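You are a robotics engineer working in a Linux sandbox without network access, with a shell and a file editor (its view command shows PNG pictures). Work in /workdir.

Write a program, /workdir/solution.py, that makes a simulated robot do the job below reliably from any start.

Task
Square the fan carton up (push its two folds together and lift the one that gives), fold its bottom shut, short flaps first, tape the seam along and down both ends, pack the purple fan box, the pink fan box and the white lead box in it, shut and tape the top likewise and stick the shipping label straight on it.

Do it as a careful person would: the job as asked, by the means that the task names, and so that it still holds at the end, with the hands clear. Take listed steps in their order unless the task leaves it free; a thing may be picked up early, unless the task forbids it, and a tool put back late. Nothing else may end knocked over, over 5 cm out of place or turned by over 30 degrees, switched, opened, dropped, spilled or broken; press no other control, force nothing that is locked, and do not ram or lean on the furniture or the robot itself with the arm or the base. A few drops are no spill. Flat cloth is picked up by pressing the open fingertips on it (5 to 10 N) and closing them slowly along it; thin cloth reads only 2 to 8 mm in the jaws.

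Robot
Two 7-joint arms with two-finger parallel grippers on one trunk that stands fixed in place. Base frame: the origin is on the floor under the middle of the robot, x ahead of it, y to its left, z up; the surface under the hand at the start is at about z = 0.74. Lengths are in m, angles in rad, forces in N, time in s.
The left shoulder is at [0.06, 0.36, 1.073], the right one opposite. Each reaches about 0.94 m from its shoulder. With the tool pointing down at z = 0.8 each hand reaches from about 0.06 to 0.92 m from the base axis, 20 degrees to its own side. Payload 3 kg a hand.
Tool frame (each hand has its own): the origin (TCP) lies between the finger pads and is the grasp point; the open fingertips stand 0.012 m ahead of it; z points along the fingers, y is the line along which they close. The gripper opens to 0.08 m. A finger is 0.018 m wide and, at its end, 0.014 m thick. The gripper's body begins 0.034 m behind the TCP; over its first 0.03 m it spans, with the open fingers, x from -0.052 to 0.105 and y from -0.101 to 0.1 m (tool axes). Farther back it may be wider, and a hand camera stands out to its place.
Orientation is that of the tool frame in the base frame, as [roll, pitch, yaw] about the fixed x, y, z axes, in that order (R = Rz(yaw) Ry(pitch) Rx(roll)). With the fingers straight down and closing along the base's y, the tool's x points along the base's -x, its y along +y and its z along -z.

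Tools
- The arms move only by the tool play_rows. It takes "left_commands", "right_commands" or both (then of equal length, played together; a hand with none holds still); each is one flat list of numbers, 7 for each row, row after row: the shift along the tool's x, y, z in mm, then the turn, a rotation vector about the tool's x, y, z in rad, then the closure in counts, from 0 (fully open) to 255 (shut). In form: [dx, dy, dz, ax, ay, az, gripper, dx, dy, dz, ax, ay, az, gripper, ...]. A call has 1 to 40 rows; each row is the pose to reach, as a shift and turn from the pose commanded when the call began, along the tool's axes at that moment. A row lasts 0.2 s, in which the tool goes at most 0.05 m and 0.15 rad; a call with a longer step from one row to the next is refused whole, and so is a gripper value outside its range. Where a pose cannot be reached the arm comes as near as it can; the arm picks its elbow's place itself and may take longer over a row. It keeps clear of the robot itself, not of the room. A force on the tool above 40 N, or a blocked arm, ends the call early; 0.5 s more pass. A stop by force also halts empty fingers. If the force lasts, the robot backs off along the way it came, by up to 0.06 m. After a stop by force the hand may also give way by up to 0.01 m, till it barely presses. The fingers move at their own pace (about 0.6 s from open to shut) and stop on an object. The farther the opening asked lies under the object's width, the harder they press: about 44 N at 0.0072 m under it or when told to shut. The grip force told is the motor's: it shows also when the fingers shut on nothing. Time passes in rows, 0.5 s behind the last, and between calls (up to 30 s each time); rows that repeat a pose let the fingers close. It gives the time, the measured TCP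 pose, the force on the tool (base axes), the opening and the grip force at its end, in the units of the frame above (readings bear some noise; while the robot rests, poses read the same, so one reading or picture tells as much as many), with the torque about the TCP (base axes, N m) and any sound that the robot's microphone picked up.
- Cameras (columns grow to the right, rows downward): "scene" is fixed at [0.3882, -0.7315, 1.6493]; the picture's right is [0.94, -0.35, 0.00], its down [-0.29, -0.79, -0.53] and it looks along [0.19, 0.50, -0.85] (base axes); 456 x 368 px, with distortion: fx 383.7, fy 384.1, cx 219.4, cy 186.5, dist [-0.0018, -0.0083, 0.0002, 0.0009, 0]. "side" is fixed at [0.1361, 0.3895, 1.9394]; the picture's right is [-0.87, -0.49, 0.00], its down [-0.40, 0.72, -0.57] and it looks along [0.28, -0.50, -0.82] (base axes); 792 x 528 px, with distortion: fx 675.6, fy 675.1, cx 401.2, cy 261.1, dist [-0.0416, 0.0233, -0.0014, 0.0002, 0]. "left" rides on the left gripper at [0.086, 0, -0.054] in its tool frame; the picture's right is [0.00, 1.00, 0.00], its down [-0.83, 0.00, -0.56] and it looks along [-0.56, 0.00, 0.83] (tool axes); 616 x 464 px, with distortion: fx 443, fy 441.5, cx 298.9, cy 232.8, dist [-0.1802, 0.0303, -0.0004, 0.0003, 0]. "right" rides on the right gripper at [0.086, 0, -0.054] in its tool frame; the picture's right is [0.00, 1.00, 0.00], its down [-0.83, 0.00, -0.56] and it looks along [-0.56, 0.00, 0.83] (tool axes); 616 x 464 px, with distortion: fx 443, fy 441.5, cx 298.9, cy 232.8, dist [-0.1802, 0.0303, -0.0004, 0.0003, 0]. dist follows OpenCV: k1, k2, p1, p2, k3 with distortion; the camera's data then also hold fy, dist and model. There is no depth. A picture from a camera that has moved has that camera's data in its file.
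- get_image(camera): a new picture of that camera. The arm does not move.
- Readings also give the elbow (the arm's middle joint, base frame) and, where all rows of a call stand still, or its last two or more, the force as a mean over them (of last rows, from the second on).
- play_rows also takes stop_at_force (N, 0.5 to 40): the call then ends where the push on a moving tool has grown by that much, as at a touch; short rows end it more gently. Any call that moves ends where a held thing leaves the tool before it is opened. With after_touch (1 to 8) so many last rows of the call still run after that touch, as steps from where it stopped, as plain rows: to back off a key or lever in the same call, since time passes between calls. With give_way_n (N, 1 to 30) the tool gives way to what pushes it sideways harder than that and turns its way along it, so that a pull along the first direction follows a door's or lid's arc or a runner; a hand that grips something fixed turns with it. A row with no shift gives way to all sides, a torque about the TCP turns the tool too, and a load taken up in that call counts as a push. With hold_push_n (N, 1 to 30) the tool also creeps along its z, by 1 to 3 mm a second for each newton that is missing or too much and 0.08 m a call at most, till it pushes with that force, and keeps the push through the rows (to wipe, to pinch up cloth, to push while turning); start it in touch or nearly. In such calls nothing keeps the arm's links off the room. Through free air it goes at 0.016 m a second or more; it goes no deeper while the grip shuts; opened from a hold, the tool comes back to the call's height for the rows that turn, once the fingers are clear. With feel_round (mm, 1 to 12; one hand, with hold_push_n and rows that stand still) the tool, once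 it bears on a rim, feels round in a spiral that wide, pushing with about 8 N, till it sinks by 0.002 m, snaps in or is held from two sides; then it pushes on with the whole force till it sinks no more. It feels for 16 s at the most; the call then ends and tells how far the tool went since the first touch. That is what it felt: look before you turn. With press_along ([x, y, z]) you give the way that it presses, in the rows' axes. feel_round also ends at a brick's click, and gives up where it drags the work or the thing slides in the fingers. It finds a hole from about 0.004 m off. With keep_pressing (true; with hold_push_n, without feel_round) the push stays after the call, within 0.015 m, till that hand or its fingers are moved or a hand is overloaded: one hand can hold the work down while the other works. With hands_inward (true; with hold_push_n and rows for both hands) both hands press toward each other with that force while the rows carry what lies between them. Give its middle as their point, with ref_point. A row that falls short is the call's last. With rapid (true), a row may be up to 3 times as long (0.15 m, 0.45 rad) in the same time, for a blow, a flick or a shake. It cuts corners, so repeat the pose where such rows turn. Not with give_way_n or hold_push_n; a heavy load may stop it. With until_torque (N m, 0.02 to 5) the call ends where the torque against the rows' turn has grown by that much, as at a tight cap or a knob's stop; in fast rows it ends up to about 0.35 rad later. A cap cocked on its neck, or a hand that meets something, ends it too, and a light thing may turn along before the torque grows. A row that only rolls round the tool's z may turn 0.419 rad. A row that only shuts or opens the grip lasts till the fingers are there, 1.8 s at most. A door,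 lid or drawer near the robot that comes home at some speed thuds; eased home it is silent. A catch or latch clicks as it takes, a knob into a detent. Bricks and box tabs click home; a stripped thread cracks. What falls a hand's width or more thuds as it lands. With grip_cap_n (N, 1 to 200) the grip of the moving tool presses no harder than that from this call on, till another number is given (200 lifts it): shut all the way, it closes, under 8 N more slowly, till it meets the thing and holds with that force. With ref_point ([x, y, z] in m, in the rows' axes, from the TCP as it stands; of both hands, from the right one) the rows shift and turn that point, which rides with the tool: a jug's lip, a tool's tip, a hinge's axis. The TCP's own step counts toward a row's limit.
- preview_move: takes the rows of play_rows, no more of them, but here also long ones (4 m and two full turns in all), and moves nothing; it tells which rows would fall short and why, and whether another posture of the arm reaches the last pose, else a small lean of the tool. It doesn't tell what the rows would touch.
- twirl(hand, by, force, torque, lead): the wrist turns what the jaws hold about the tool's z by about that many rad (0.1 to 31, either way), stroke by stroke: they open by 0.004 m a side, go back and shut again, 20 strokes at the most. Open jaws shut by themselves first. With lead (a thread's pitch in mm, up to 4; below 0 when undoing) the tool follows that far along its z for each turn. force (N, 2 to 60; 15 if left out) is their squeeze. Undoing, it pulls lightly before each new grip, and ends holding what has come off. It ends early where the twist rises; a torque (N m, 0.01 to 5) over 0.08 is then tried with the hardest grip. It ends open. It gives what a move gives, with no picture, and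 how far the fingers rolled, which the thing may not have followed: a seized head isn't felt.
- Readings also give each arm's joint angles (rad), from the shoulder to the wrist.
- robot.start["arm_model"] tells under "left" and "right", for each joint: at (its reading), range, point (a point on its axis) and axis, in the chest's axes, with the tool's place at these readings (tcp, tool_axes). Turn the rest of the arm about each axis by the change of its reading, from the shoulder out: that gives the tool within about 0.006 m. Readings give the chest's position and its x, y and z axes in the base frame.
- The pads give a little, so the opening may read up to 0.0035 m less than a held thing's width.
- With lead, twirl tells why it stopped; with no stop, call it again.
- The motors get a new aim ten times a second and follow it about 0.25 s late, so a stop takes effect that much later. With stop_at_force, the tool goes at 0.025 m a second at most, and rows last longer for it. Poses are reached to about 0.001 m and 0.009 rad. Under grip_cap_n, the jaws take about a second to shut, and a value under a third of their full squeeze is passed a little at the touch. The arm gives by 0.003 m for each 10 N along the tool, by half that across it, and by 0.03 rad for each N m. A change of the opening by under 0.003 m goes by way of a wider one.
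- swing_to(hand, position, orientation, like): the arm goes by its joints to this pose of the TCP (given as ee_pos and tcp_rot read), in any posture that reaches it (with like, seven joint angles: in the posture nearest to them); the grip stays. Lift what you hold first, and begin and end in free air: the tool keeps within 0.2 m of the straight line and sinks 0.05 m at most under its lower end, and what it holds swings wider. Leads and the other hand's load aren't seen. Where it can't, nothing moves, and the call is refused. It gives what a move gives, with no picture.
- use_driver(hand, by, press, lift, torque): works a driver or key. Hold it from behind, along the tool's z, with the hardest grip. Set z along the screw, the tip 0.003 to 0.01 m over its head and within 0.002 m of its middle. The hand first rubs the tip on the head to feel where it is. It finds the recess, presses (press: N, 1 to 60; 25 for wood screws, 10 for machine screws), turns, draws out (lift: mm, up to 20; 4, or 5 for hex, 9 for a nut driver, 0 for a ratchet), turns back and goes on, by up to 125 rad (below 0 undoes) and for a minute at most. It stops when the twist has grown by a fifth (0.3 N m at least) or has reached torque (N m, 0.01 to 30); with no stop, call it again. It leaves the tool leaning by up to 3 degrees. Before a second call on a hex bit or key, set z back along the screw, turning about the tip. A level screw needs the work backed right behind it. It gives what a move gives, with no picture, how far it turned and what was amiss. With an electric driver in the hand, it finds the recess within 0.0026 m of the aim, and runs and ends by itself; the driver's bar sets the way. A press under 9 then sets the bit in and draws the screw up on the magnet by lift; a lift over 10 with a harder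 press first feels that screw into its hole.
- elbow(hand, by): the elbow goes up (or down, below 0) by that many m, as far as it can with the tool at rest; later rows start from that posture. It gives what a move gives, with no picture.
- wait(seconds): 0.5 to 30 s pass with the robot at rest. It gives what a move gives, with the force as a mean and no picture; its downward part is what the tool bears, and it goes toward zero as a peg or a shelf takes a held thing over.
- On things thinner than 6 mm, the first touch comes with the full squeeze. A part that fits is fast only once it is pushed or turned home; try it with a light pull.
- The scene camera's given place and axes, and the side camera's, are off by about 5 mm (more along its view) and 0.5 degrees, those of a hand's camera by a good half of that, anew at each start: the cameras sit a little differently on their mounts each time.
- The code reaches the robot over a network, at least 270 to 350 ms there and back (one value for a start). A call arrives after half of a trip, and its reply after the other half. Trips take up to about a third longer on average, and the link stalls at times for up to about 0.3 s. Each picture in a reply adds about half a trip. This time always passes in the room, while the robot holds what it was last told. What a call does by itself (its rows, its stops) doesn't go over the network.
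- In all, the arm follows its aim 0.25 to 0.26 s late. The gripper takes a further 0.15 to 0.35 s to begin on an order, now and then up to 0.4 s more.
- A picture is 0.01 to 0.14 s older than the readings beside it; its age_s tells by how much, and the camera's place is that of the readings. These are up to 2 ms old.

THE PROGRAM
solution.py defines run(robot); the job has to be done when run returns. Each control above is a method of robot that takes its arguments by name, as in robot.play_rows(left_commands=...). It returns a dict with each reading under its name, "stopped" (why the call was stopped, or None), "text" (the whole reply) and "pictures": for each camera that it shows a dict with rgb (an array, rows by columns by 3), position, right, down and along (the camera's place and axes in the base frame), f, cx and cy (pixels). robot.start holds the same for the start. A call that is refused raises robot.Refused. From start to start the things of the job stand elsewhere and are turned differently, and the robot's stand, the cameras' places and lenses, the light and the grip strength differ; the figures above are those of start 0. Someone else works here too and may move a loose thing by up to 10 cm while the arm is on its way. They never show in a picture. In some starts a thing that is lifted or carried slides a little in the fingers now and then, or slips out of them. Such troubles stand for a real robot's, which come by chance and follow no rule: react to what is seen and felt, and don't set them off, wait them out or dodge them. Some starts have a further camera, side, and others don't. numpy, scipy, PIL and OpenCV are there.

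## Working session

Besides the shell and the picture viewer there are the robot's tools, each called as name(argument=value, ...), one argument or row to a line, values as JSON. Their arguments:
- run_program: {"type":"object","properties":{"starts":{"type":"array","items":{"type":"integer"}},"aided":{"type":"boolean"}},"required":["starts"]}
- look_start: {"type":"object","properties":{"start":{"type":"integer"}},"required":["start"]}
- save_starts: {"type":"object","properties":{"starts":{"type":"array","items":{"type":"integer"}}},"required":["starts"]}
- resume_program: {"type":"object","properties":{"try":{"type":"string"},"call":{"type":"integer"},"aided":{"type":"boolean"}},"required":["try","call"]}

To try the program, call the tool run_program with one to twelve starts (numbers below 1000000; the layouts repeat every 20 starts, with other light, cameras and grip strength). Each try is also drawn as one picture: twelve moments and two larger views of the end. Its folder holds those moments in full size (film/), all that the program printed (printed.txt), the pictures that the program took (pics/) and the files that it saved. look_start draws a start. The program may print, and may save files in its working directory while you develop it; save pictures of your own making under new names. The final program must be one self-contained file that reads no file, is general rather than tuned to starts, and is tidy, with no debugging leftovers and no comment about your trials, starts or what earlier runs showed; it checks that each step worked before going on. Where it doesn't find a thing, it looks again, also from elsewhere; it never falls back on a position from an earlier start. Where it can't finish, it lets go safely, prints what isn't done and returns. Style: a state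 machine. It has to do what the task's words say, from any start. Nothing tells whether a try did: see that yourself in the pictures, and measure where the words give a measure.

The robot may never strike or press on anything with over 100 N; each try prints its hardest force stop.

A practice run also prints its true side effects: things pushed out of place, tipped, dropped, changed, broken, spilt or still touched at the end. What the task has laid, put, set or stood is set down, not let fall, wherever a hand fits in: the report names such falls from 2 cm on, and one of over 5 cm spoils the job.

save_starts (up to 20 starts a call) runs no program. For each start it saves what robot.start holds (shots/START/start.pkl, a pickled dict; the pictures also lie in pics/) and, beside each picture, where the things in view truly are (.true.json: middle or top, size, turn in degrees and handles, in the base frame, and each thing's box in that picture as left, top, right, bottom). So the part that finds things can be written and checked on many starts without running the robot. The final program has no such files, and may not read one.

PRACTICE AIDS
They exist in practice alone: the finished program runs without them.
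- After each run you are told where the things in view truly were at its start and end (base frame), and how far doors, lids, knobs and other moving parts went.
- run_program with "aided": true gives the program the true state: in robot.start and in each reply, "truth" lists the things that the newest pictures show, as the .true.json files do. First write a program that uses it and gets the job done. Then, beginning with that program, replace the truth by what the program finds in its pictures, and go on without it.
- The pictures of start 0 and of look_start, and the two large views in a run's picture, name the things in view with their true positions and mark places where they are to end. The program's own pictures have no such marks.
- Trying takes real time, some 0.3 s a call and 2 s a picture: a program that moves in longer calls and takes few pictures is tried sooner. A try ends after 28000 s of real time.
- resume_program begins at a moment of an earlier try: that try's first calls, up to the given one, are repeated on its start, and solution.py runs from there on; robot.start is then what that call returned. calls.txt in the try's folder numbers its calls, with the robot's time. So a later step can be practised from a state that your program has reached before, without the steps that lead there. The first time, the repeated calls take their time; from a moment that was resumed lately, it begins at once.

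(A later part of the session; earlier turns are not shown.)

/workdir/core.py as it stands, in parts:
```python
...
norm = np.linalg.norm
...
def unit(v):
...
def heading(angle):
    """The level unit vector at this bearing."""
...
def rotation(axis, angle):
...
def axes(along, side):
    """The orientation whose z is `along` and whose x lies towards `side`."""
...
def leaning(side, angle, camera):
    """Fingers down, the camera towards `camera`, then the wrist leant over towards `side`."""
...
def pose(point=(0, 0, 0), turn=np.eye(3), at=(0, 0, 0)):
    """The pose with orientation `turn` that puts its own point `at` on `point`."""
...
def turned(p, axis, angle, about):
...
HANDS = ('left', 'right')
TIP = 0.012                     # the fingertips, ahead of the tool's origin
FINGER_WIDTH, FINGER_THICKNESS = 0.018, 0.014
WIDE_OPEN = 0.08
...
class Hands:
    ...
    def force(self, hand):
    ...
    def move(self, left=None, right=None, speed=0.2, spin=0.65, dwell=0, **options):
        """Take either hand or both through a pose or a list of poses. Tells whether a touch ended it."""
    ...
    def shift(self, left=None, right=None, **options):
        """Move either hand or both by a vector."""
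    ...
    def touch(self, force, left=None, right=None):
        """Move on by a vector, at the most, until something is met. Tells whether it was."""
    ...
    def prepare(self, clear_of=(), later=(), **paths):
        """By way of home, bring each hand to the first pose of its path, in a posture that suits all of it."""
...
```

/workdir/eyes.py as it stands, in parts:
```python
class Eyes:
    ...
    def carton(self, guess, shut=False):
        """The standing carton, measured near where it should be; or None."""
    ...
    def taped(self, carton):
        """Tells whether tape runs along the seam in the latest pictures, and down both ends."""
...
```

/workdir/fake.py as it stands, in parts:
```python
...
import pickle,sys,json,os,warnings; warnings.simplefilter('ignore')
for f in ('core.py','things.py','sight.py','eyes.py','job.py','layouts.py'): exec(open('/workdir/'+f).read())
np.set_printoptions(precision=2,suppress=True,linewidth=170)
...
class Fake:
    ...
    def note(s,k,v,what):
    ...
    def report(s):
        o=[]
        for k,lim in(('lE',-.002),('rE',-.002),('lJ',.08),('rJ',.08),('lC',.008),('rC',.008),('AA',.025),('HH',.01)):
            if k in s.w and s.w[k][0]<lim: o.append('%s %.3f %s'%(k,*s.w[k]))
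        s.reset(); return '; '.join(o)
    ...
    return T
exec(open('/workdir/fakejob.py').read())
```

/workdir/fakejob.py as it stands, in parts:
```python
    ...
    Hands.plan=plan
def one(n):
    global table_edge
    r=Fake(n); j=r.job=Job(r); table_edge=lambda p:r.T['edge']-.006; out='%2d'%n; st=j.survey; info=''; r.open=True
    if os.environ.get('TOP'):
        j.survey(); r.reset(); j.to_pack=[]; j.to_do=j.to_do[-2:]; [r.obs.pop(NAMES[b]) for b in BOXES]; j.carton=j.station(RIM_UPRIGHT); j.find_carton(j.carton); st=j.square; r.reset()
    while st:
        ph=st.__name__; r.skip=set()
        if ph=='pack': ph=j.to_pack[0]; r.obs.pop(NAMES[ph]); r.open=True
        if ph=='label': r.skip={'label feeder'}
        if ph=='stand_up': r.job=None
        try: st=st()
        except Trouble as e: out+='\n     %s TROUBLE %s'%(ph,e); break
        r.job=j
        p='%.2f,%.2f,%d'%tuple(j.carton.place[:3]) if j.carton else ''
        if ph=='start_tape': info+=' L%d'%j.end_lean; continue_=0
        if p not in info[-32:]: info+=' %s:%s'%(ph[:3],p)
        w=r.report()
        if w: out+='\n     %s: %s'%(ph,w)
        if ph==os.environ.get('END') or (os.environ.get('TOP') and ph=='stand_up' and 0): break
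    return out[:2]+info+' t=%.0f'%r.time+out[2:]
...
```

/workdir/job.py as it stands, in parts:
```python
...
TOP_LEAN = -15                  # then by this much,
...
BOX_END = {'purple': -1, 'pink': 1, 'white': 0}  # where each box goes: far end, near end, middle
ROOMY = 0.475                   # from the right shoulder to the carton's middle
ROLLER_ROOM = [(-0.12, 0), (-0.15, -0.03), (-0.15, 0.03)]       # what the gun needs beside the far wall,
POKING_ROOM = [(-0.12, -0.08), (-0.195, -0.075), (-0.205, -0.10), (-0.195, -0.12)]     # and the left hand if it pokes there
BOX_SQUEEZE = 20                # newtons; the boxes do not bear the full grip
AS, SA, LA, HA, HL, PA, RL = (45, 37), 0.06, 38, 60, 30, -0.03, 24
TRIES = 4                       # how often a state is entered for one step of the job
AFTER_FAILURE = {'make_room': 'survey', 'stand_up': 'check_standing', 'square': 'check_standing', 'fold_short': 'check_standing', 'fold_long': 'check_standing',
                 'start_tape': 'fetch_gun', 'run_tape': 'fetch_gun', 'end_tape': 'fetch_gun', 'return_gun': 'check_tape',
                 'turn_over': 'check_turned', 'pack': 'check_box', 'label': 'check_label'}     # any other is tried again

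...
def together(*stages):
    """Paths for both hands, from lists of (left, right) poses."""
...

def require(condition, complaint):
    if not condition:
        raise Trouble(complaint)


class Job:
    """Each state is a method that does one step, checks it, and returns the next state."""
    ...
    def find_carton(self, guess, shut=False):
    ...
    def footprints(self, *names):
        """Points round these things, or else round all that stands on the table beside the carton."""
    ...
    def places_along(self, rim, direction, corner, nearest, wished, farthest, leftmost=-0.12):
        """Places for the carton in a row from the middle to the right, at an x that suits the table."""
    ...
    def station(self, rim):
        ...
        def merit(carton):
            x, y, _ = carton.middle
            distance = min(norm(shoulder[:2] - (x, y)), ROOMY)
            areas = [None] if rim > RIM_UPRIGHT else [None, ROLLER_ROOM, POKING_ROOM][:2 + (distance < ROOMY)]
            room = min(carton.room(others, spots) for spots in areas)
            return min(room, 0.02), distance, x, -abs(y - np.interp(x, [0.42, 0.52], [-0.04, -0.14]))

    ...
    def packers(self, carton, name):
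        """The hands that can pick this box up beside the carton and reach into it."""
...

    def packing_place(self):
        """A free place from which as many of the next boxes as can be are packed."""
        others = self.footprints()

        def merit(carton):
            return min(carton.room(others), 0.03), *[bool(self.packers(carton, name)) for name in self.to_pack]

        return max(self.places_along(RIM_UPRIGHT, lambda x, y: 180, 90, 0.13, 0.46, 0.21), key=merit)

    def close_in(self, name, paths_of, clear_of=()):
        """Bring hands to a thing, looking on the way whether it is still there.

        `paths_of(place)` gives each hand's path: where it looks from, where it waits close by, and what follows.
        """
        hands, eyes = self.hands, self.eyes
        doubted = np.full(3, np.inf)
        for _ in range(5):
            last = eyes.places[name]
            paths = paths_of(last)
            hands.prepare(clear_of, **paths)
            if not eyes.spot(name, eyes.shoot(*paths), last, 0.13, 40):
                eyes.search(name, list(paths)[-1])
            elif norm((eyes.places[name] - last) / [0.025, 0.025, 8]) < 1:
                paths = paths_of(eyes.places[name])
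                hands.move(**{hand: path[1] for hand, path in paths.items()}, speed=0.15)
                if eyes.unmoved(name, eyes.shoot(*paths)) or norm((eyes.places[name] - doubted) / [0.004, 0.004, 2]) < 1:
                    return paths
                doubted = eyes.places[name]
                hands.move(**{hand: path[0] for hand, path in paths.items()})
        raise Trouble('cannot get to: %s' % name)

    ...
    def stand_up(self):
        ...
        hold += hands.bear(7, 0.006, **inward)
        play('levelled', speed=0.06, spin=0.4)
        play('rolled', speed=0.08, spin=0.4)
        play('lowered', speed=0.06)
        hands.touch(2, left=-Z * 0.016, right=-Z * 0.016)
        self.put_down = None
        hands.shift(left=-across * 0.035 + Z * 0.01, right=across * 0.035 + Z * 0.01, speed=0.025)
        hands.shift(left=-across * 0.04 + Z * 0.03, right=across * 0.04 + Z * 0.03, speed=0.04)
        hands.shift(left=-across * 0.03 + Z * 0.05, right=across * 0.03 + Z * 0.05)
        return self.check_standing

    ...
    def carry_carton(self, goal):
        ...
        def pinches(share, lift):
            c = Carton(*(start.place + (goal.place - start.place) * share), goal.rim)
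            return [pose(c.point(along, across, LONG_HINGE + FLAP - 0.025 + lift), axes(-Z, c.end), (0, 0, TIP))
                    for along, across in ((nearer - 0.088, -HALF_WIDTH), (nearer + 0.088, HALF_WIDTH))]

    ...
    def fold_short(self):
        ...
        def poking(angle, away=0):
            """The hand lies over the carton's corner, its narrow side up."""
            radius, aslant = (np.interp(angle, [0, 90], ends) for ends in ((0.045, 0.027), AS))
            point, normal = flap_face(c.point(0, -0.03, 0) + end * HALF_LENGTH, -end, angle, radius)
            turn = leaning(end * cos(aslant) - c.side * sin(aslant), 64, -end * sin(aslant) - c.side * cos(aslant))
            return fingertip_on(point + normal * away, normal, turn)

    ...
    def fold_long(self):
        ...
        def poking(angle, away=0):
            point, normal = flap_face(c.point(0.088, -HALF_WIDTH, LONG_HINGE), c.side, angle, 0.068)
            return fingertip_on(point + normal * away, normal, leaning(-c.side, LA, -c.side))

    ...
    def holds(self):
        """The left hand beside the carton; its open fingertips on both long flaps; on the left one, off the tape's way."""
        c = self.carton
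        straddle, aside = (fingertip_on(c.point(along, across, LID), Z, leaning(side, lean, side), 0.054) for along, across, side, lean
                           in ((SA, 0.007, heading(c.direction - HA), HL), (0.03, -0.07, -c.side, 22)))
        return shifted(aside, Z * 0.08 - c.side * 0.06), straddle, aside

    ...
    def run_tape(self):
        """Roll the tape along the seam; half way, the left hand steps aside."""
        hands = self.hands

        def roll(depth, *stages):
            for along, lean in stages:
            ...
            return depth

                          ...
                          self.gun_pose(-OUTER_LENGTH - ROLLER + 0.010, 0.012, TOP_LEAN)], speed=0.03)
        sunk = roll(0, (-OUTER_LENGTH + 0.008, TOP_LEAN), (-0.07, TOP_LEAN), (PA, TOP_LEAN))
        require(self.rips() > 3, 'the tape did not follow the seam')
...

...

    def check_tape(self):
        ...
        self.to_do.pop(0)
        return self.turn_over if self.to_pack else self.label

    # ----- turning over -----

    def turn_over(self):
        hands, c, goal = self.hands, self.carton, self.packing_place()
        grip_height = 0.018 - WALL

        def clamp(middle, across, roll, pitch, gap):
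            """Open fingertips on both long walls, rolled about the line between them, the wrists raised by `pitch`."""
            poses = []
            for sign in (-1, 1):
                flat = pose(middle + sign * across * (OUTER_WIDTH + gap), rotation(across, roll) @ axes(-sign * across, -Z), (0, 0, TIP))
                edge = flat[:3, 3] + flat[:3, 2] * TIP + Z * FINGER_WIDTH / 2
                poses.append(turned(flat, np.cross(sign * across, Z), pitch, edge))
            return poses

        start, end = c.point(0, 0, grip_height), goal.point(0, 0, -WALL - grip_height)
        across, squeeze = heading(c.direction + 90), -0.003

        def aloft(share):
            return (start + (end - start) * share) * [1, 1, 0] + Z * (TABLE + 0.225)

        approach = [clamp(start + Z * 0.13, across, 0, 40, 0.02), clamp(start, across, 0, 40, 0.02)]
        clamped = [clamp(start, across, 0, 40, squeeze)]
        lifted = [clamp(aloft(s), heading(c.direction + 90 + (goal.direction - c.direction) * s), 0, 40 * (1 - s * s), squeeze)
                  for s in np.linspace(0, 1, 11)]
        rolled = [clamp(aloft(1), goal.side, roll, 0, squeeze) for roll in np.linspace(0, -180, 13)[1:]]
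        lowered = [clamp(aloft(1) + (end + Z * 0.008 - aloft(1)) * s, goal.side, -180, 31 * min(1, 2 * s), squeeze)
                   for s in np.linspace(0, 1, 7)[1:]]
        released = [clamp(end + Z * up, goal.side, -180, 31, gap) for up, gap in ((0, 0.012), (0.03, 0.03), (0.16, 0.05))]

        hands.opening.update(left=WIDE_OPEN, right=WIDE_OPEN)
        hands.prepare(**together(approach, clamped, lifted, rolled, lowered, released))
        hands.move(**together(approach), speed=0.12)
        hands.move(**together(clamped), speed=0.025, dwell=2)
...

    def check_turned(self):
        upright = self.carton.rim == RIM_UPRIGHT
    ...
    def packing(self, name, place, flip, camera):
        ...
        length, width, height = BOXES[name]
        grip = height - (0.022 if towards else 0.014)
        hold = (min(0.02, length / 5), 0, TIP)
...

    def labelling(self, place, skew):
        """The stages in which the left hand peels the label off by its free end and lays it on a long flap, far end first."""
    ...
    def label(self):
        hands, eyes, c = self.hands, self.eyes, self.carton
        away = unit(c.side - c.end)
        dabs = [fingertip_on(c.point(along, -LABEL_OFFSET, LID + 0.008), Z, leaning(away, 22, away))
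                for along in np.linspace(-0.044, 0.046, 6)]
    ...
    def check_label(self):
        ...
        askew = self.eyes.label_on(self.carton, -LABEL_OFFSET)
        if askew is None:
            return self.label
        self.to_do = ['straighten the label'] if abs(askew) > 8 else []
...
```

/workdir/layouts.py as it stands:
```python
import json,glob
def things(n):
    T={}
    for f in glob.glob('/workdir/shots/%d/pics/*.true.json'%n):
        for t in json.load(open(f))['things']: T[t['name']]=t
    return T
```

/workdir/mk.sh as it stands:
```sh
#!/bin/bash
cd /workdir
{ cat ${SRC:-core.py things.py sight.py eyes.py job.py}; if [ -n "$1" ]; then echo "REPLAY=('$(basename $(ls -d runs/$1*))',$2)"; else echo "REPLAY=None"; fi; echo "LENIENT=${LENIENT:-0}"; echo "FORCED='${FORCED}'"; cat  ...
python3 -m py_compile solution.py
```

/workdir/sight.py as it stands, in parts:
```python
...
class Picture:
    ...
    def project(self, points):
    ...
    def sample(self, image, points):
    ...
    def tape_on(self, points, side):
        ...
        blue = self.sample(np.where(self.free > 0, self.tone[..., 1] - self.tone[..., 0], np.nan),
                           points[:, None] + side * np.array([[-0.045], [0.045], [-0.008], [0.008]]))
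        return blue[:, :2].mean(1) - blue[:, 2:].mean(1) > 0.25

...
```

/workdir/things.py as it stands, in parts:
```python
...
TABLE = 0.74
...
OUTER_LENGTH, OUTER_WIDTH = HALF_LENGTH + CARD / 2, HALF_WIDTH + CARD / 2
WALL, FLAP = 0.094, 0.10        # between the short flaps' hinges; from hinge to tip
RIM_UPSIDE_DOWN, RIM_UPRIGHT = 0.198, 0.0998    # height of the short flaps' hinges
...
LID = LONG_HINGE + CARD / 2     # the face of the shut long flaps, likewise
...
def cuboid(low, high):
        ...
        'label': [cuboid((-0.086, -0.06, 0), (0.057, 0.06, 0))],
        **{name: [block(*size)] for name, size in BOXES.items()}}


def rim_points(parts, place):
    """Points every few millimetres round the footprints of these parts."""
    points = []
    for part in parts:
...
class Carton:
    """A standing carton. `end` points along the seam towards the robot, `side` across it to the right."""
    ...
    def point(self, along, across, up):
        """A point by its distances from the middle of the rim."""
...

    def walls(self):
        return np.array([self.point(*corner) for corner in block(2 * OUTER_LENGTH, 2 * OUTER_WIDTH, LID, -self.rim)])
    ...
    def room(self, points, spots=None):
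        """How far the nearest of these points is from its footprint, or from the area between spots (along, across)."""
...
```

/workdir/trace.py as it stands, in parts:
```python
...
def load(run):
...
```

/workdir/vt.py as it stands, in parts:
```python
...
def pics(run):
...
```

```bash
cd /workdir && cat trace.py | head -40; python3 trace.py 047_start57 180 212 | cut -c1-200
```

```text
"""trace.py RUN [from to] [q]"""
import sys,glob,pickle,re,numpy as np
def load(run):
    d=glob.glob('/workdir/runs/%s*'%run)[0]; f=open(d+'/log.pkl','rb'); out=[]
    while True:
        try: n,kw,r=pickle.load(f)
        except EOFError: return d,out
        out.append((n,kw,pickle.loads(r)))
if __name__=='__main__':
    d,L=load(sys.argv[1]); src=open(d+'/solution.py').read().split('\n'); a=[int(x) for x in sys.argv[2:] if x.lstrip('-').isdigit()]; a=(a+[0,10**6][len(a):]); T={}; last=''
    if a[0]<0: a[0]+=len(L)
    for i,(n,kw,r) in enumerate(L):
        if isinstance(r,dict):
            for t in r.get('truth',[]): T[t['name']]=t
        if not a[0]<=i<=a[1] or n=='start': continue
        w=kw.get('where',[]); line=src[w[0][1]-1].strip().replace('hands.','').replace('self.','')[:34] if w else ''
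        if isinstance(r,str): print(i,n,line,'REFUSED',r); continue
        if n=='get_image':
            if 'p' in sys.argv[2:]: print(i,'pic',kw['camera'])
            continue
        o='%d %s%s|'%(i,'' if n=='play_rows' else n[:5]+' ',line)
        for h in('left','right'):
            if h+'_commands' in kw or kw.get('hand')==h or np.linalg.norm(r[h+'_force'])>2.5:
                o+=' %s F%s g%.0f'%(h[0].upper(),','.join('%.0f'%x for x in r[h+'_force']),r[h+'_finger_gap']*1000)
                if 'x' in sys.argv[2:]: o+=' '+','.join('%.0f'%(x*1000) for x in r[h+'_ee_pos'])
                if 'q' in sys.argv[2:]: o+=' q'+','.join('%.1f'%x for x in r[h+'_joint angles'])
                if 'm' in sys.argv[2:]: o+=' M'+','.join('%.2f'%x for x in r[h+'_moment'])
        s=' '.join(''.join(w[0] for w in k.split()[2:])+'=%.0f'%t['now'] for k,t in sorted(T.items()) if abs(t.get('now',0))>2.5 and 'back wall' not in k and 'right wall' not in k)
        if 'fan carton' in T: c=T['fan carton']; s+=' c%s/%d/%d'%(','.join('%.0f'%(x*1000) for x in c['centre']),c['yaw'],c['tilt'])
        if s!=last: o+=' | '+s; last=s
        ex=[l for l in r['text'].split('\n') if not l.startswith(('t:','left_','right_','chest','left joints','right joints','stops so far','head'))]
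        print(o,' '.join('TOUCH' if 'as much as was asked' in l else '!!'+l[:170] for l in ex))
181 prepare(**together(approach, clamp| L F-0,-0,-0 g80 R F0,0,-0 g80 | bbf=90 fbf=90 lbf=90 lw=88 rbf=90 c619,-49,891/-167/90 
182 swing prepare(**together(approach, clamp| L F-1,0,0 g80 
183 swing prepare(**together(approach, clamp| R F2,0,0 g80 
184 prepare(**together(approach, clamp| L F0,0,0 g80 R F1,-1,-0 g80 
185 move(**together(approach), speed=0| L F0,1,0 g80 R F-0,-0,0 g80 
186 move(**together(clamped), speed=0.| L F-4,5,1 g80 R F3,-4,-1 g80 | bbf=90 fbf=90 lbf=90 lw=88 rbf=90 c618,-49,891/-166/90 
187 move(**together(lifted), speed=0.0| L F-2,6,-0 g80 R F3,-6,1 g80 | bbf=90 fbf=90 lbf=90 lw=88 rbf=90 c632,-49,994/179/90 
188 move(**together(rolled), speed=0.0| L F1,6,0 g80 R F0,-6,-1 g80 | bbf=90 fbf=90 lbf=90 lw=88 rbf=90 c629,-48,934/0/90 
189 move(**together(lowered), speed=0.| L F-0,6,-0 g80 R F-1,-4,-1 g80 | bbf=90 fbf=90 lbf=90 lw=88 rbf=90 c629,-49,797/0/90 
190 touch(3, left=-Z * 0.016, right=-Z| L F0,2,-1 g80 R F0,-3,-1 g80 | bbf=90 fbf=90 lbf=90 lw=88 rbf=90 c629,-48,793/0/90 TOUCH
191 move(**together(released), speed=0| L F0,1,0 g80 R F0,0,1 g80 | bbf=90 fbf=90 lbf=90 lw=88 rbf=90 c629,-47,792/0/90 
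192 prepare(**{hand: [p] for hand, p i| L F-1,0,-1 g80 R F-1,0,-0 g80 
193 swing prepare(**{hand: [p] for hand, p i| L F0,0,-0 g80 
194 swing prepare(**{hand: [p] for hand, p i| R F0,0,-0 g80 
195 prepare(**{hand: [p] for hand, p i| L F-0,2,0 g80 R F-0,-0,-1 g80 
198 park(other(hand))| L F-1,0,0 g80 
199 swing park(other(hand))| L F-0,-1,-0 g80 
200 park(other(hand))| L F0,-1,-0 g80 
201 prepare(clear_of, **paths)| R F1,0,0 g74 
202 swing prepare(clear_of, **paths)| R F1,0,0 g74 
203 prepare(clear_of, **paths)| R F0,0,0 g74 
205 move(**{hand: path[1] for hand, pa| R F0,0,0 g74 
207 move(**stages['pick'], speed=0.05)| R F-1,-0,0 g74 
208 grip(**{hand: 0})| R F0,0,2 g50 
209 grip(**{hand: min(gap(hand) + 0.01| L F0,0,-1 g80 R F1,-1,0 g66 
210 shift(**{hand: Z * 0.01 - aim[hand| L F0,-1,-0 g80 R F-0,-0,0 g66 
211 shift(**{hand: Z * np.clip(TABLE +| L F1,0,-1 g80 R F-0,0,-0 g66 
212 prepare(**{hand: [p] for hand, p i| L F-0,-0,0 g80 R F0,-0,1 g66 
```

```bash
cd /workdir && python3 trace.py 045_start26 | grep -n -i "carry\|over\b\|lift\|way" | head -20 | cut -c1-170
```

```text
36:46 move(**together(way), speed=0.08, | L F-0,1,-1 g3 R F-0,-1,-2 g3 | lw=88 c480,-28,899/-155/89 
133:152 move(**together(lifted), speed=0.0| L F-2,5,-1 g80 R F3,-5,-1 g80 | bbf=90 fbf=90 lbf=90 lw=88 rbf=90 c485,-44,994/179/90 
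151:174 move(**stages['carry'], speed=0.15| L F-0,0,-2 g53 
177:204 move(**stages['carry'], speed=0.15| L F0,0,-2 g53 
203:234 move(**stages['carry'], speed=0.15| L F-1,0,-1 g39 
218:251 move(**together(way), speed=0.08, | L F-4,-6,-2 g4 R F4,5,-3 g4 | bbf=90 fbf=90 lbf=90 lw=88 rbf=90 c477,-29,802/23/90 
319:363 move(left=stages['carry'], speed=0| L F-0,-1,0 g0 
```

```bash
cd /workdir && export OMP_NUM_THREADS=1 OPENBLAS_NUM_THREADS=1 && python3 - <<'E'
s=open('job.py').read()
old=s[s.index("    # ----- turning over -----"):s.index("    def check_turned(")]
new='''    # ----- turning over -----

    def carry_clamped(self, goal, holds):
        """Clamp the shut carton, take it through these holds (middle, direction, roll, pitch) and set it down at the goal."""
        hands = self.hands
        approach = [clamping(*holds[0], up, 0.02) for up in (0.13, 0)]
        carried = [clamping(*hold, 0, -0.004) for hold in holds[:-1]] + [clamping(*holds[-1], 0.008, -0.004)]
        released = [clamping(*holds[-1], up, gap) for up, gap in ((0, 0.012), (0.03, 0.03), (0.16, 0.05))]

        hands.opening.update(left=WIDE_OPEN, right=WIDE_OPEN)
        hands.prepare(**together(approach, carried, released))
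        hands.move(**together(approach), speed=0.12)
        hands.move(*carried[0], speed=0.025, dwell=2)
        across = heading(holds[0][1] + 90)
        require((hands.force('right') - hands.force('left')) @ across > 6, 'the carton is not clamped')
        self.put_down = self.lower_carton
        hands.move(**together(carried), speed=0.07, spin=0.45)
        hands.touch(3, left=-Z * 0.016, right=-Z * 0.016)
        self.put_down, self.carton = None, goal
        hands.move(**together(released), speed=0.08)

    def turn_over(self):
        c, goal = self.carton, self.packing_place()
        start, end = c.point(0, 0, CLAMP_HEIGHT - WALL), goal.point(0, 0, -CLAMP_HEIGHT)
        aloft = np.array([*end[:2], TABLE + 0.225])
        lifted = [(start + (aloft - start) * s, c.direction + (goal.direction - c.direction) * s, 0, 40 * (1 - s * s))
                  for s in np.linspace(0, 1, 11)]
        rolled = [(aloft, goal.direction, roll, 0) for roll in np.linspace(0, -180, 13)[1:]]
        lowered = [(aloft + (end - aloft) * s, goal.direction, -180, 31 * min(1, 2 * s)) for s in np.linspace(0, 1, 7)[1:]]
        self.carry_clamped(goal, lifted + rolled + lowered)
        return self.check_turned

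'''
# keep the old vertical profile: rise first
new=new.replace("lifted = [(start + (aloft - start) * s, c.direction","lifted = [(start + (aloft - start) * [s, s, 1], c.direction")
new=new.replace("self.carry_clamped(goal, lifted + rolled + lowered)","self.carry_clamped(goal, [(start, c.direction, 0, 40), *lifted, *rolled, *lowered])")
s=s.replace(old,new)
s=s.replace('''def require(condition''','''def clamping(middle, direction, roll, pitch, up, gap):
    """Open fingertips on both long walls, rolled about the line between them, the wrists raised by `pitch`."""
    across, poses = heading(direction + 90), []
    for sign in (-1, 1):
        flat = pose(middle + Z * up + sign * across * (OUTER_WIDTH + gap), rotation(across, roll) @ axes(-sign * across, -Z), (0, 0, TIP))
        edge = flat[:3, 3] + flat[:3, 2] * TIP + Z * FINGER_WIDTH / 2
        poses.append(turned(flat, np.cross(sign * across, Z), pitch, edge))
    return poses


def require(condition''')
s=s.replace("BOX_SQUEEZE = 20 ","CLAMP_HEIGHT = 0.018            # from the clamping fingertips to the carton's open end\nBOX_SQUEEZE = 20 ")
s=s.replace("return self.turn_over if self.to_pack else self.label","return self.turn_over if self.to_pack else self.face_feeder")
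s=s.replace('''    def labelling(self''','''    def face_feeder(self):
        """Move the carton where it is out of the way to the label, and where both hands have room at its near end."""
        c, goal = self.carton, self.packing_place()
        if c.direction > 205 or c.room(self.label_way()) < 0.02:
            self.carry_clamped(goal, [(c.towards(goal, s).point(0, 0, up - CLAMP_HEIGHT), c.towards(goal, s).direction, -180, 31)
                                      for s, up in ((0, 0), *[(s, 0.02) for s in np.linspace(0, 1, 7)], (1, 0))])
            self.find_carton(goal, shut=True)
        return self.label

    def label_way(self):
        return rim_points([LABEL_WAY], self.eyes.places['label'])

    def labelling(self''')
s=s.replace('''        others = self.footprints()

        def merit(carton):
            return min(carton.room(others), 0.03), *[bool(self.packers(carton, name)) for name in self.to_pack]
''','''        others = self.footprints() if self.to_pack else np.vstack([self.footprints(), self.label_way()])

        def merit(carton):
            return min(carton.room(others), 0.03), *[bool(self.packers(carton, name)) for name in self.to_pack]
''')
s=s.replace("c = Carton(*(start.place + (goal.place - start.place) * share), goal.rim)","c = start.towards(goal, share)")
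s=s.replace("distance = min(norm(shoulder[:2] - (x, y)), ROOMY)","distance = min(norm(shoulder[:2] - (x, max(y, shoulder[1]))), ROOMY)")
s=s.replace("'turn_over': 'check_turned', ","'turn_over': 'check_turned', 'face_feeder': 'check_label', ")
s=s.replace("""        if askew is None:
            return self.label""","""        if askew is None:
            return self.face_feeder""")
open('job.py','w').write(s)
s=open('things.py').read()
s=s.replace('''    def walls(self):''','''    def towards(self, goal, share):
        """The carton on its way to another place."""
        return Carton(*(self.place + (goal.place - self.place) * share), goal.rim)

    def walls(self):''')
s=s.replace("\n\ndef rim_points","LABEL_WAY = cuboid((0.05, -0.05, 0), (0.22, 0.035, 0))     # what the hand needs ahead of the feeder\n\n\ndef rim_points",1).replace("items()}}\n\nLABEL_WAY","items()}}\nLABEL_WAY")
open('things.py','w').write(s)
s=open('fakejob.py').read()
s=s.replace("def one(n):","""def swept(f):
    def g(s,goal,*a):
        if s.carton.rim==goal.rim:
            o=s.footprints(); d=min(s.carton.towards(goal,t).room(o) for t in np.linspace(0,1,15)); s.hands.robot.note('CC',d,'sweep')
        return f(s,goal,*a)
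    return g
Job.carry_carton=swept(Job.carry_carton); Job.carry_clamped=swept(Job.carry_clamped)
def one(n):""")
open('fakejob.py','w').write(s)
s=open('fake.py').read()
s=s.replace("('HH',.01)):","('HH',.01),('CC',.01)):").replace("('AA',.025)","('AA',.022)")
open('fake.py','w').write(s)
E
grep -n "LABEL_WAY" -B2 -A2 things.py; (timeout 1200 python3 fake.py 2>&1 | sed 's/; AA 0.017 l:h.knob@fol[0-9]*//' | grep -v "fold_short: AA 0.017" | cut -c1-200 > fake.txt); cat fake.txt
```

```text
48-        'label': [cuboid((-0.086, -0.06, 0), (0.057, 0.06, 0))],
49-        **{name: [block(*size)] for name, size in BOXES.items()}}
50:LABEL_WAY = cuboid((0.05, -0.05, 0), (0.22, 0.035, 0))     # what the hand needs ahead of the feeder
51-
52-
 0 sta:0.52,-0.35,221 squ:0.54,-0.25,196 L-54 tur:0.48,-0.32,180 squ:0.53,-0.26,197 L-54 t=1009
     check_standing: rC -0.005 carton:17@loo25
 1 sta:0.38,-0.17,221 squ:0.43,-0.06,234 L-66 tur:0.41,-0.12,180 squ:0.37,-0.04,242 L-66 fac:0.41,-0.12,180 t=1103
     turn_over: rC -0.013 leaflet:link15@car563
     square: rJ 0.035 j4@car294
     fold_short: lJ 0.032 j4@fol339
     start_tape: rC 0.002 leaflet:link15@sta484
     face_feeder: lE -0.072 [0.33 0.02 0.85]@car568; lJ 0.000 j5@car562; rC -0.022 leaflet:link15@car563
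 2 sta:0.53,-0.24,221 squ:0.54,-0.17,200 L-60 tur:0.53,-0.23,180 squ:0.54,-0.14,202 L-66 fac:0.53,-0.14,180 t=1067
 3 sta:0.46,-0.36,221 squ:0.51,-0.31,202 L-66 tur:0.46,-0.36,180 squ:0.46,-0.29,205 L-66 fac:0.46,-0.21,180 t=1102
     stand_up: lJ 0.060 j5@pla251
     check_standing: rC -0.005 carton:17@loo25
     white: rC 0.003 label:h18@pac651
     fold_short: lC 0.006 label:h53@fol348
     face_feeder: lJ 0.049 j5@car563
 4 sta:0.43,-0.24,221 squ:0.48,-0.13,214 L-54 tur:0.46,-0.15,180 squ:0.39,-0.04,239 L-66 fac:0.46,-0.12,180 t=1050
     turn_over: lC 0.002 purple:h54@car571
     white: lC 0.007 label:h56@pac650
     face_feeder: lE -0.062 [0.36 0.02 0.85]@car568; lJ 0.000 j5@car562; CC 0.002 sweep@fac685
 5 sta:0.43,-0.25,221 squ:0.48,-0.18,219 L-66 tur:0.46,-0.22,180 squ:0.40,-0.13,229 L-66 fac:0.46,-0.14,180 t=1050
     square: rJ 0.074 j4@car294
     fold_long: lJ 0.050 j7@fol369; AA 0.018 l:wr/f7@fol376
     face_feeder: lE -0.037 [ 0.37 -0.03  0.85]@car568; lJ 0.000 j5@car563; CC -0.005 sweep@fac685
 6 sta:0.52,-0.16,221 squ:0.54,-0.14,202 L-66 tur:0.48,-0.15,180 squ:0.53,-0.14,204 L-66 t=998
 7 sta:0.43,-0.15,221 squ:0.48,-0.10,214 L-54 tur:0.46,-0.12,180 squ:0.43,-0.05,224 L-60 fac:0.46,-0.12,180 t=1049
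     face_feeder: lE -0.084 [0.33 0.05 0.83]@car563; lJ 0.000 j5@car563
 8 sta:0.43,-0.18,221 squ:0.48,-0.11,214 L-54 tur:0.46,-0.18,180 squ:0.43,-0.05,225 L-54 fac:0.46,-0.12,180 t=1070
     face_feeder: lE -0.081 [0.33 0.04 0.83]@car563; lJ 0.000 j5@car563
     label: AA 0.012 l:h/f0@lab739
 9 sta:0.52,-0.31,221 squ:0.54,-0.21,198 L-60 tur:0.47,-0.27,180 squ:0.52,-0.22,202 L-54 t=1027
     check_standing: rC -0.005 carton:17@loo25
10 sta:0.52,-0.20,221 squ:0.54,-0.14,202 L-66 tur:0.48,-0.17,180 squ:0.53,-0.14,204 L-66 t=1003
     white: rC 0.001 label:h24@pac651
11 sta:0.52,-0.18,221 squ:0.54,-0.14,202 L-66 tur:0.50,-0.17,180 squ:0.54,-0.14,202 L-66 t=1000
     label: AA 0.012 l:l7/f19@lab740
12 sta:0.48,-0.29,221 squ:0.53,-0.22,200 L-54 tur:0.46,-0.25,180 squ:0.45,-0.11,228 L-66 fac:0.46,-0.18,180 t=1050
     check_standing: rC 0.006 carton:94@loo25
     square: rJ 0.065 j4@car294
     face_feeder: lE -0.046 [ 0.35 -0.02  0.83]@car563; lJ 0.000 j5@car563
13 sta:0.48,-0.32,221 squ:0.53,-0.24,198 L-54 tur:0.46,-0.27,180 squ:0.44,-0.13,226 L-66 fac:0.46,-0.22,180 t=1056
     check_standing: rC -0.005 carton:44@loo25
     square: rJ 0.065 j4@car294
     fold_long: lJ 0.061 j7@fol369; AA 0.021 l:wr/f7@fol376
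     face_feeder: lE -0.040 [ 0.34 -0.04  0.83]@car563; lJ 0.000 j5@car563
14 sta:0.38,-0.25,221 squ:0.43,-0.18,221 L-66 tur:0.41,-0.22,180 squ:0.34,-0.09,239 L-66 fac:0.41,-0.14,180 t=1057
     square: rJ 0.035 j4@car294
     fold_short: lJ 0.079 j4@fol339
     start_tape: rJ 0.030 j6@sta478
     face_feeder: lE -0.055 [ 0.33 -0.02  0.85]@car568; lJ 0.000 j5@car562; CC -0.009 sweep@fac685
15 sta:0.48,-0.25,221 squ:0.53,-0.16,202 L-60 tur:0.46,-0.24,180 squ:0.48,-0.13,214 L-54 fac:0.46,-0.14,180 t=1062
     stand_up: rC 0.002 red:h33@pla251
     square: rJ 0.068 j4@car294
     face_feeder: lE -0.010 [ 0.4  -0.02  0.83]@car563; lJ 0.000 j5@car563; CC 0.003 sweep@fac685
16 sta:0.54,-0.22,221 squ:0.55,-0.14,200 L-66 tur:0.54,-0.19,180 squ:0.55,-0.14,200 L-66 t=1003
17 sta:0.63,-0.25,221 squ:0.64,-0.14,188 L-66 tur:0.63,-0.15,180 whi:0.63,-0.21,180 squ:0.64,-0.14,188 L-66 t=1062
     stand_up: lJ 0.056 j4@pla251
     fold_long: AA 0.018 l:l7/f7@fol377
     return_gun: rC 0.006 leaflet:h104@put418
     turn_over: lC 0.006 purple:h54@car571
     fold_short: lJ 0.061 j5@fol345
     return_gun: rC 0.006 leaflet:h104@put418
18 sta:0.57,-0.24,221 squ:0.57,-0.16,196 L-66 tur:0.57,-0.22,180 squ:0.57,-0.14,197 L-66 t=1008
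     stand_up: lC 0.006 white:h76@pla251
19 sta:0.38,-0.24,221 squ:0.43,-0.17,223 L-66 tur:0.41,-0.22,180 squ:0.35,-0.08,239 L-66 fac:0.41,-0.14,180 t=1080
     stand_up: rJ 0.015 j2@pla251
     square: rJ 0.035 j4@car294
     face_feeder: lE -0.057 [ 0.33 -0.01  0.85]@car568; lJ 0.000 j5@car562; rC 0.000 leaflet:link15@car563; CC -0.001 sweep@fac685
```

```bash
cd /workdir && export OMP_NUM_THREADS=1 OPENBLAS_NUM_THREADS=1 && python3 - <<'E'
s=open('job.py').read()
old=s[s.index("    def packing_place("):s.index("    def close_in(")]
new='''    def packing_place(self):
        """A free place in line with the table, from which as many of the next boxes as can be are packed."""
        c, tall = self.carton, self.footprints('label', *(name for name in self.to_pack if BOX_END[name]))
        others = self.footprints() if self.to_pack else np.vstack([self.footprints(), self.label_way()])

        def merit(goal):
            if c.rim == goal.rim:
                room = min(c.towards(goal, share).room(tall) for share in (0.3, 0.5, 0.7))
            else:
                room = goal.room(tall, CLAMP_ROOM)
            return min(goal.room(others), room + 0.018, 0.03), *[bool(self.packers(goal, name)) for name in self.to_pack]

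        return max(self.places_along(RIM_UPRIGHT, lambda x, y: 180, 90, 0.13, 0.46, 0.21), key=merit)

'''
s=s.replace(old,new)
s=s.replace("ROLLER_ROOM = [","CLAMP_ROOM = [(-0.02, -0.1), (0.02, -0.1), (-0.02, -0.19), (0.02, -0.19)]   # what the left hand needs to set it down,\nROLLER_ROOM = [")
s=s.replace("c.towards(goal, s).direction, -180, 31)","c.towards(goal, s).direction, 0, 50)")
s=s.replace("hands.shift(left=-across * 0.03 + Z * 0.05, right=across * 0.03 + Z * 0.05)","hands.shift(left=-across * 0.03 + Z * 0.1, right=across * 0.03 + Z * 0.1)")
s=s.replace("(0.022 if towards else 0.014)","(0.022 if towards else 0.011)")
s=s.replace("away = unit(c.side - c.end)","away = unit(c.side * 1.4 - c.end)").replace("leaning(away, 22, away)","leaning(away, 26, away)")
s=s.replace("AS, SA, LA, HA, HL, PA, RL = (45, 37), 0.06, 38, 60, 30, -0.03, 24\n","")
s=s.replace("((0.045, 0.027), AS)","((0.045, 0.027), (45, 37))").replace("leaning(-c.side, LA, -c.side)","leaning(-c.side, 38, -c.side)")
s=s.replace("((SA, 0.007, heading(c.direction - HA), HL)","((0.06, 0.007, heading(c.direction - 60), 30)").replace("(PA, TOP_LEAN)","(-0.03, TOP_LEAN)").replace("[RL, 0]","[24, 0]")
open('job.py','w').write(s)
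E
(timeout 1200 python3 fake.py 1 4 5 7 8 11 14 19 3 17 13 10 2>&1 | sed 's/; AA 0.017 l:h.knob@fol[0-9]*//' | grep -v "fold_short: AA 0.017" | cut -c1-200 > fake.txt); cat fake.txt
```

```text
 1 sta:0.38,-0.17,221 squ:0.43,-0.06,234 L-66 tur:0.41,-0.12,180 squ:0.37,-0.04,242 L-66 fac:0.41,-0.12,180 t=1102
     turn_over: rC -0.013 leaflet:link15@car568
     square: rJ 0.035 j4@car299
     fold_short: lJ 0.032 j4@fol344
     start_tape: rC 0.002 leaflet:link15@sta489
 4 sta:0.43,-0.24,221 squ:0.48,-0.13,214 L-54 tur:0.46,-0.16,180 squ:0.39,-0.04,239 L-66 fac:0.46,-0.12,180 t=1049
     face_feeder: CC 0.005 sweep@fac690
 5 sta:0.43,-0.25,221 squ:0.48,-0.18,219 L-66 tur:0.46,-0.22,180 squ:0.40,-0.13,229 L-66 fac:0.46,-0.18,180 t=1050
     square: rJ 0.074 j4@car299
     fold_long: lJ 0.050 j7@fol374; AA 0.018 l:wr/f7@fol381
 7 sta:0.43,-0.15,221 squ:0.48,-0.10,214 L-54 tur:0.46,-0.12,180 squ:0.43,-0.05,224 L-60 fac:0.46,-0.12,180 t=1048
 8 sta:0.43,-0.18,221 squ:0.48,-0.11,214 L-54 tur:0.46,-0.18,180 squ:0.43,-0.05,225 L-54 fac:0.46,-0.12,180 t=1069
     label: AA 0.018 l:h/wr@lab743
11 sta:0.52,-0.18,221 squ:0.54,-0.14,202 L-66 tur:0.50,-0.17,180 squ:0.54,-0.14,202 L-66 t=999
     label: AA 0.016 r:f23/wr@lab744
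14 sta:0.38,-0.25,221 squ:0.43,-0.18,221 L-66 tur:0.41,-0.22,180 squ:0.34,-0.09,239 L-66 fac:0.41,-0.18,180 t=1057
     square: rJ 0.035 j4@car299
     fold_short: lJ 0.079 j4@fol344
     start_tape: rJ 0.030 j6@sta483
     face_feeder: CC 0.005 sweep@fac690
19 sta:0.38,-0.24,221 squ:0.43,-0.17,223 L-66 tur:0.41,-0.22,180 squ:0.35,-0.08,239 L-66 fac:0.41,-0.17,180 t=1081
     stand_up: rJ 0.015 j2@pla256
     square: rJ 0.035 j4@car299
 3 sta:0.46,-0.36,221 squ:0.51,-0.31,202 L-66 tur:0.46,-0.36,180 squ:0.46,-0.29,205 L-66 fac:0.46,-0.21,180 t=1102
     stand_up: lJ 0.060 j5@pla256
     check_standing: rC 0.002 carton:47@loo25
     white: rC 0.003 label:h18@pac656
     fold_short: lC 0.006 label:h53@fol353
17 sta:0.63,-0.25,221 squ:0.64,-0.14,188 L-66 tur:0.63,-0.15,180 whi:0.63,-0.21,180 squ:0.64,-0.14,188 L-66 t=1062
     stand_up: lJ 0.056 j4@pla256
     fold_long: AA 0.018 l:l7/f7@fol382
     return_gun: rC 0.006 leaflet:h104@put423
     turn_over: lC 0.006 purple:h54@car576
     fold_short: lJ 0.061 j5@fol350
     return_gun: rC 0.006 leaflet:h104@put423
13 sta:0.48,-0.32,221 squ:0.53,-0.24,198 L-54 tur:0.46,-0.27,180 squ:0.44,-0.13,226 L-66 fac:0.46,-0.22,180 t=1056
     check_standing: rC 0.006 carton:93@loo25
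     square: rJ 0.065 j4@car299
     fold_long: lJ 0.061 j7@fol374; AA 0.021 l:wr/f7@fol381
10 sta:0.52,-0.20,221 squ:0.54,-0.14,202 L-66 tur:0.48,-0.17,180 squ:0.53,-0.14,204 L-66 t=1002
     white: rC 0.002 label:h24@pac656
```

```bash
cd /workdir && cat t_tape.py | head -30; ls runs/047_start57/pics | sed -n 1,200p | grep png | awk '{printf $1" "}' | cut -c1-900; python3 trace.py 047_start57 163 180 p | grep pic
```

```text
exec(open('vt.py').read())
for run in sys.argv[1:]:
    d,L=load(run); P=pics(run); idx=[i for i,(n,kw,r) in enumerate(L) if n=='get_image' and kw['camera'] in HANDS]
    f=open(d+'/finds.pkl','rb')
    while True:
        try: n,fn,name,g,(pl,s),T=pickle.load(f)
        except EOFError: break
        if name!='carton' or len(g)!=4: continue
        c=Carton(*pl,RIM_UPSIDE_DOWN if T['fan carton']['centre'][2]>.84 else RIM_UPRIGHT); o=''
        for p in [P[idx.index(i)] for i in(n-1,n) if i in idx]:
            v=p.sample(p.tone[...,1]-p.tone[...,0],c.point(np.linspace(-.115,.115,47)[:,None,None],np.array([-.045,-.01,.01,.045])[:,None],LID))
            dd=v[:,[0,3]].mean(1)-v[:,1:3].mean(1); o+=' | %.2f %.2f %.2f card %.2f'%(*np.nanpercentile(dd,[5,50,95]),np.nanmedian(v[:,3]))
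        print(run,n,L[n][1]['where'][-1][0],o,'s%.2f'%s)
000_left.png 000_right.png 000_scene.png 000_side.png 006_left.png 007_right.png 014_left.png 015_right.png 020_right.png 023_right.png 036_left.png 037_right.png 039_left.png 040_right.png 067_left.png 068_right.png 088_left.png 089_right.png 123_right.png 128_right.png 130_right.png 133_right.png 140_right.png 204_left.png 205_right.png 213_right.png 217_right.png 235_left.png 236_right.png 244_right.png 246_right.png 257_left.png 258_right.png 266_right.png 268_right.png 279_left.png 280_right.png 287_right.png 290_right.png 300_left.png 301_right.png 309_right.png 311_right.png 322_left.png 323_right.png 
168 pic left
169 pic right
176 pic right
180 pic right
```

```bash
cd /workdir && cat vt.py; cd runs/047_start57/pics && python3 ../../../mont.py t57 2 616 204_left.png 205_right.png 213_right.png 217_right.png; ls /workdir/v/t57.jpg v/t57.jpg
```

```text
import glob,sys,time,pickle,os
for f in('core.py','things.py','sight.py','layouts.py'): exec(open(f).read())
from trace import load
np.set_printoptions(precision=1,suppress=True,linewidth=200)
def pics(run):
    d,L=load(run); grey={}; M={h:Mount() for h in HANDS}; out=[]; last=L[0][2]
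    for n,kw,r in L:
        if n=='get_image':
            c=kw['camera']
            if c not in HANDS: continue
            p=r['pictures'][c]; grey.setdefault(c,table_tone(p['rgb'])); P=Picture(p,M[c],grey[c],last[c+'_finger_gap']); len(M[c].views)<7 and M[c].learn(P); P.rgb=p['rgb']; P.cam=c; P.where=kw['where']; out.append(P)
        elif isinstance(r,dict): last=r
    return out
def draw(P,items):
    im=P.rgb[...,::-1].copy(); im[P.free==0]//=2
    for sh,pl in items:
        if pl is None: continue
        c=sh.parts(pl); w,nn=P.outline(c)
        for q in P.project(w@np.vstack(c)):
            if abs(q).max()<3000: cv2.circle(im,tuple(q.round().astype(int)),1,(0,255,0),-1)
    return im
def sheet(ims,cols,w,name='a'):
    ims=[cv2.resize(i,(w,w*464//616),interpolation=cv2.INTER_AREA) for i in ims]
    while len(ims)%cols: ims.append(ims[0]*0)
    cv2.imwrite('v/%s.jpg'%name,np.vstack([np.hstack(ims[i:i+cols]) for i in range(0,len(ims),cols)]),[1,92])
def tru(n):
    T=things(n%20); o={}
    for k,nm in(('purple','purple fan box'),('pink','pink fan box'),('white','white lead box'),('label','shipping label')): o[k]=np.array([*T[nm]['centre'][:2],T[nm]['yaw']+90])
    if 'fan carton' in T: c=T['fan carton']; o['flat']=np.array([*(np.array(c['centre'])+.1*heading(c['yaw']))[:2],c['yaw']])
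    return o
SH=SHAPES
def err(pl,t): return 'none' if pl is None else '%s'%np.array([*(pl[:2]-t[:2])*1000,wrap(pl[2]-t[2],180)]) if t is not None else '(%.3f %.3f %.1f)'%tuple(pl[:3])
/workdir/v/t57.jpgls: cannot access 'v/t57.jpg': No such file or directory
```

View /workdir/v/t57.jpg

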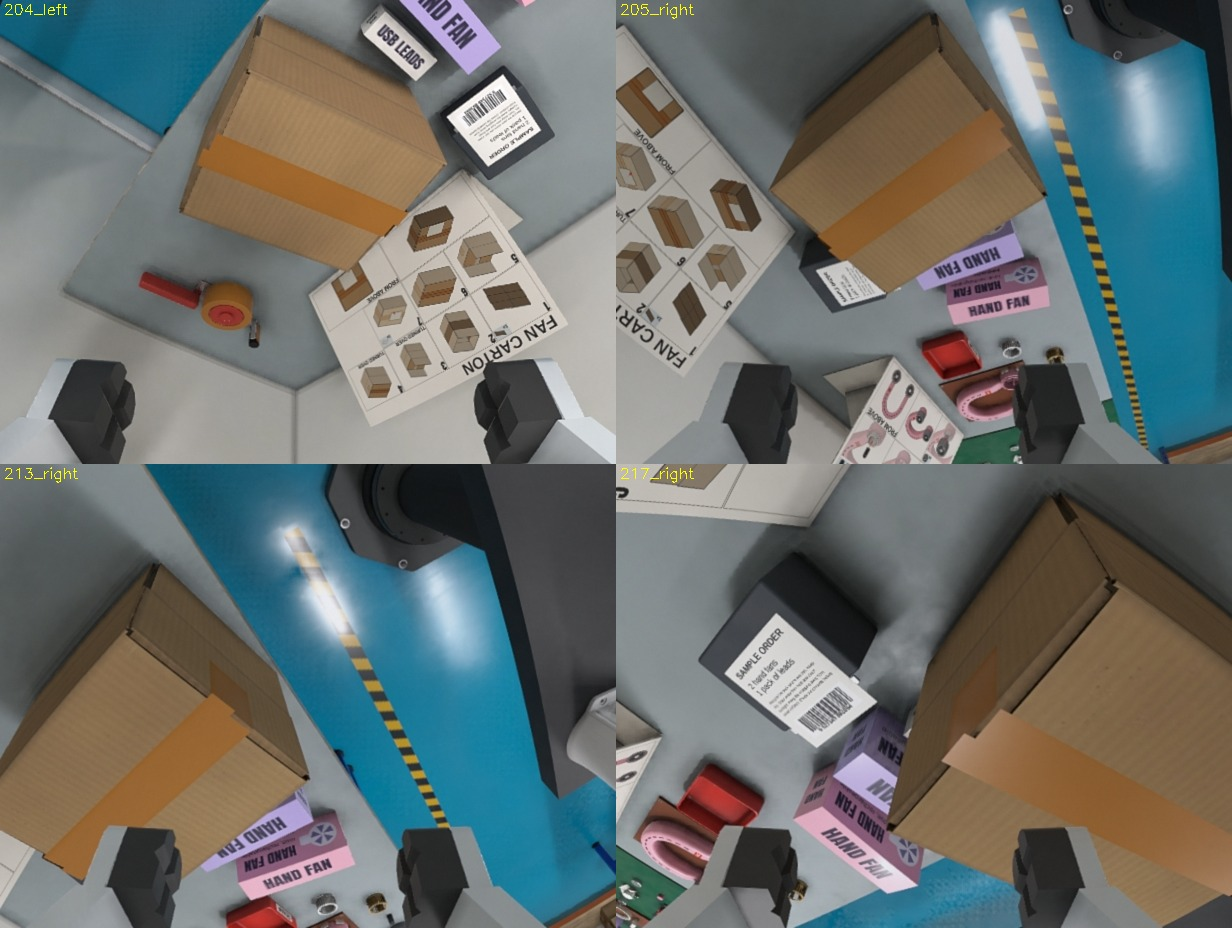

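```bash
cd /workdir && cat > t_tape.py <<'E'
"""t_tape.py RUN... : profiles that taped() sees, and rectified walls -> v/tw.jpg"""
exec(open('vt.py').read()); np.set_printoptions(precision=2); ims=[]
for run in sys.argv[1:]:
    d,L=load(run); P=pics(run); idx=[i for i,(n,kw,r) in enumerate(L) if n=='get_image' and kw['camera'] in HANDS]
    f=open(d+'/finds.pkl','rb')
    while True:
        try: n,fn,name,g,(pl,s),T=pickle.load(f)
        except EOFError: break
        if name!='carton' or len(g)!=4 or L[n][1]['where'][-1][0]!='check_tape' or s<.62: continue
        c=Carton(*pl,RIM_UPSIDE_DOWN if T['fan carton']['centre'][2]>.84 else RIM_UPRIGHT); k=idx.index(n)
        def prof(p,pts):
            b=p.sample(np.where(p.free>0,p.tone[...,1]-p.tone[...,0],np.nan),pts[:,None]+c.side*np.array([[-.045],[.045],[-.008],[.008]])); return b[:,:2].mean(1)-b[:,2:].mean(1)
        seam=c.point(np.linspace(-.115,.115,24)[:,None],0,LID); o='%s %d seam min %.2f'%(run,n,np.nanmax([prof(p,seam) for p in P[k-1:k+1]],0).min())
        for sg,p in zip((1,-1),P[k+1:k+3]):
            o+=' | '+' '.join('%2.0f'%(100*v) for v in prof(p,c.point(sg*OUTER_LENGTH,0,LID-np.arange(.006,.068,.006)[:,None])))
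            G=c.point(sg*OUTER_LENGTH,np.arange(-.06,.06,.0008)[None,:,None],LID-np.arange(-.004,.1,.0008)[:,None,None]); q=p.project(G).astype(np.float32)
            im=cv2.remap(p.rgb[...,::-1],q[...,0],q[...,1],1); im=np.clip(im*(110/np.median(im[...,2])*1.3),0,255).astype(np.uint8); im[5::12,:6]=255; im[67,:14]=255
            cv2.putText(im,run[-3:].strip('t')+(' B' if c.rim>.15 else ' T')+(' near' if sg>0 else ' far'),(20,125),0,.4,(255,255,255)); ims.append(im)
        print(o)
while len(ims)%8: ims.append(ims[0]*0)
cv2.imwrite('v/tw.jpg',np.vstack([np.hstack(ims[i:i+8]) for i in range(0,len(ims),8)]))
E
python3 t_tape.py 047_start57
```

```text
047_start57 169 seam min 0.62 | 37 42 33 29 29 29 28 30 34 37 26 | 15 17 19 23 24 23 26 28  5 -1 -0
```

View /workdir/v/tw.jpg

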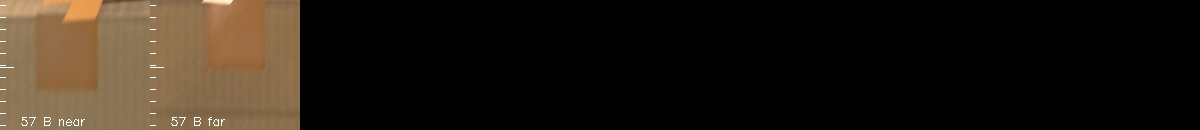

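```bash
cd /workdir && sed -i 's/np.array(\[\[-0.045\], \[0.045\], \[-0.008\], \[0.008\]\]))/np.array([[-0.048], [0.048], [-0.006], [0.006]]))/; s/blue\[:, 2:\].mean(1) > 0.25/blue[:, 2:].mean(1) > 0.11/' sight.py && FORCED=taped ./mk.sh && cp core.py bak/core_048.py && cp job.py bak/job_048.py
```

```text
(no output)
```

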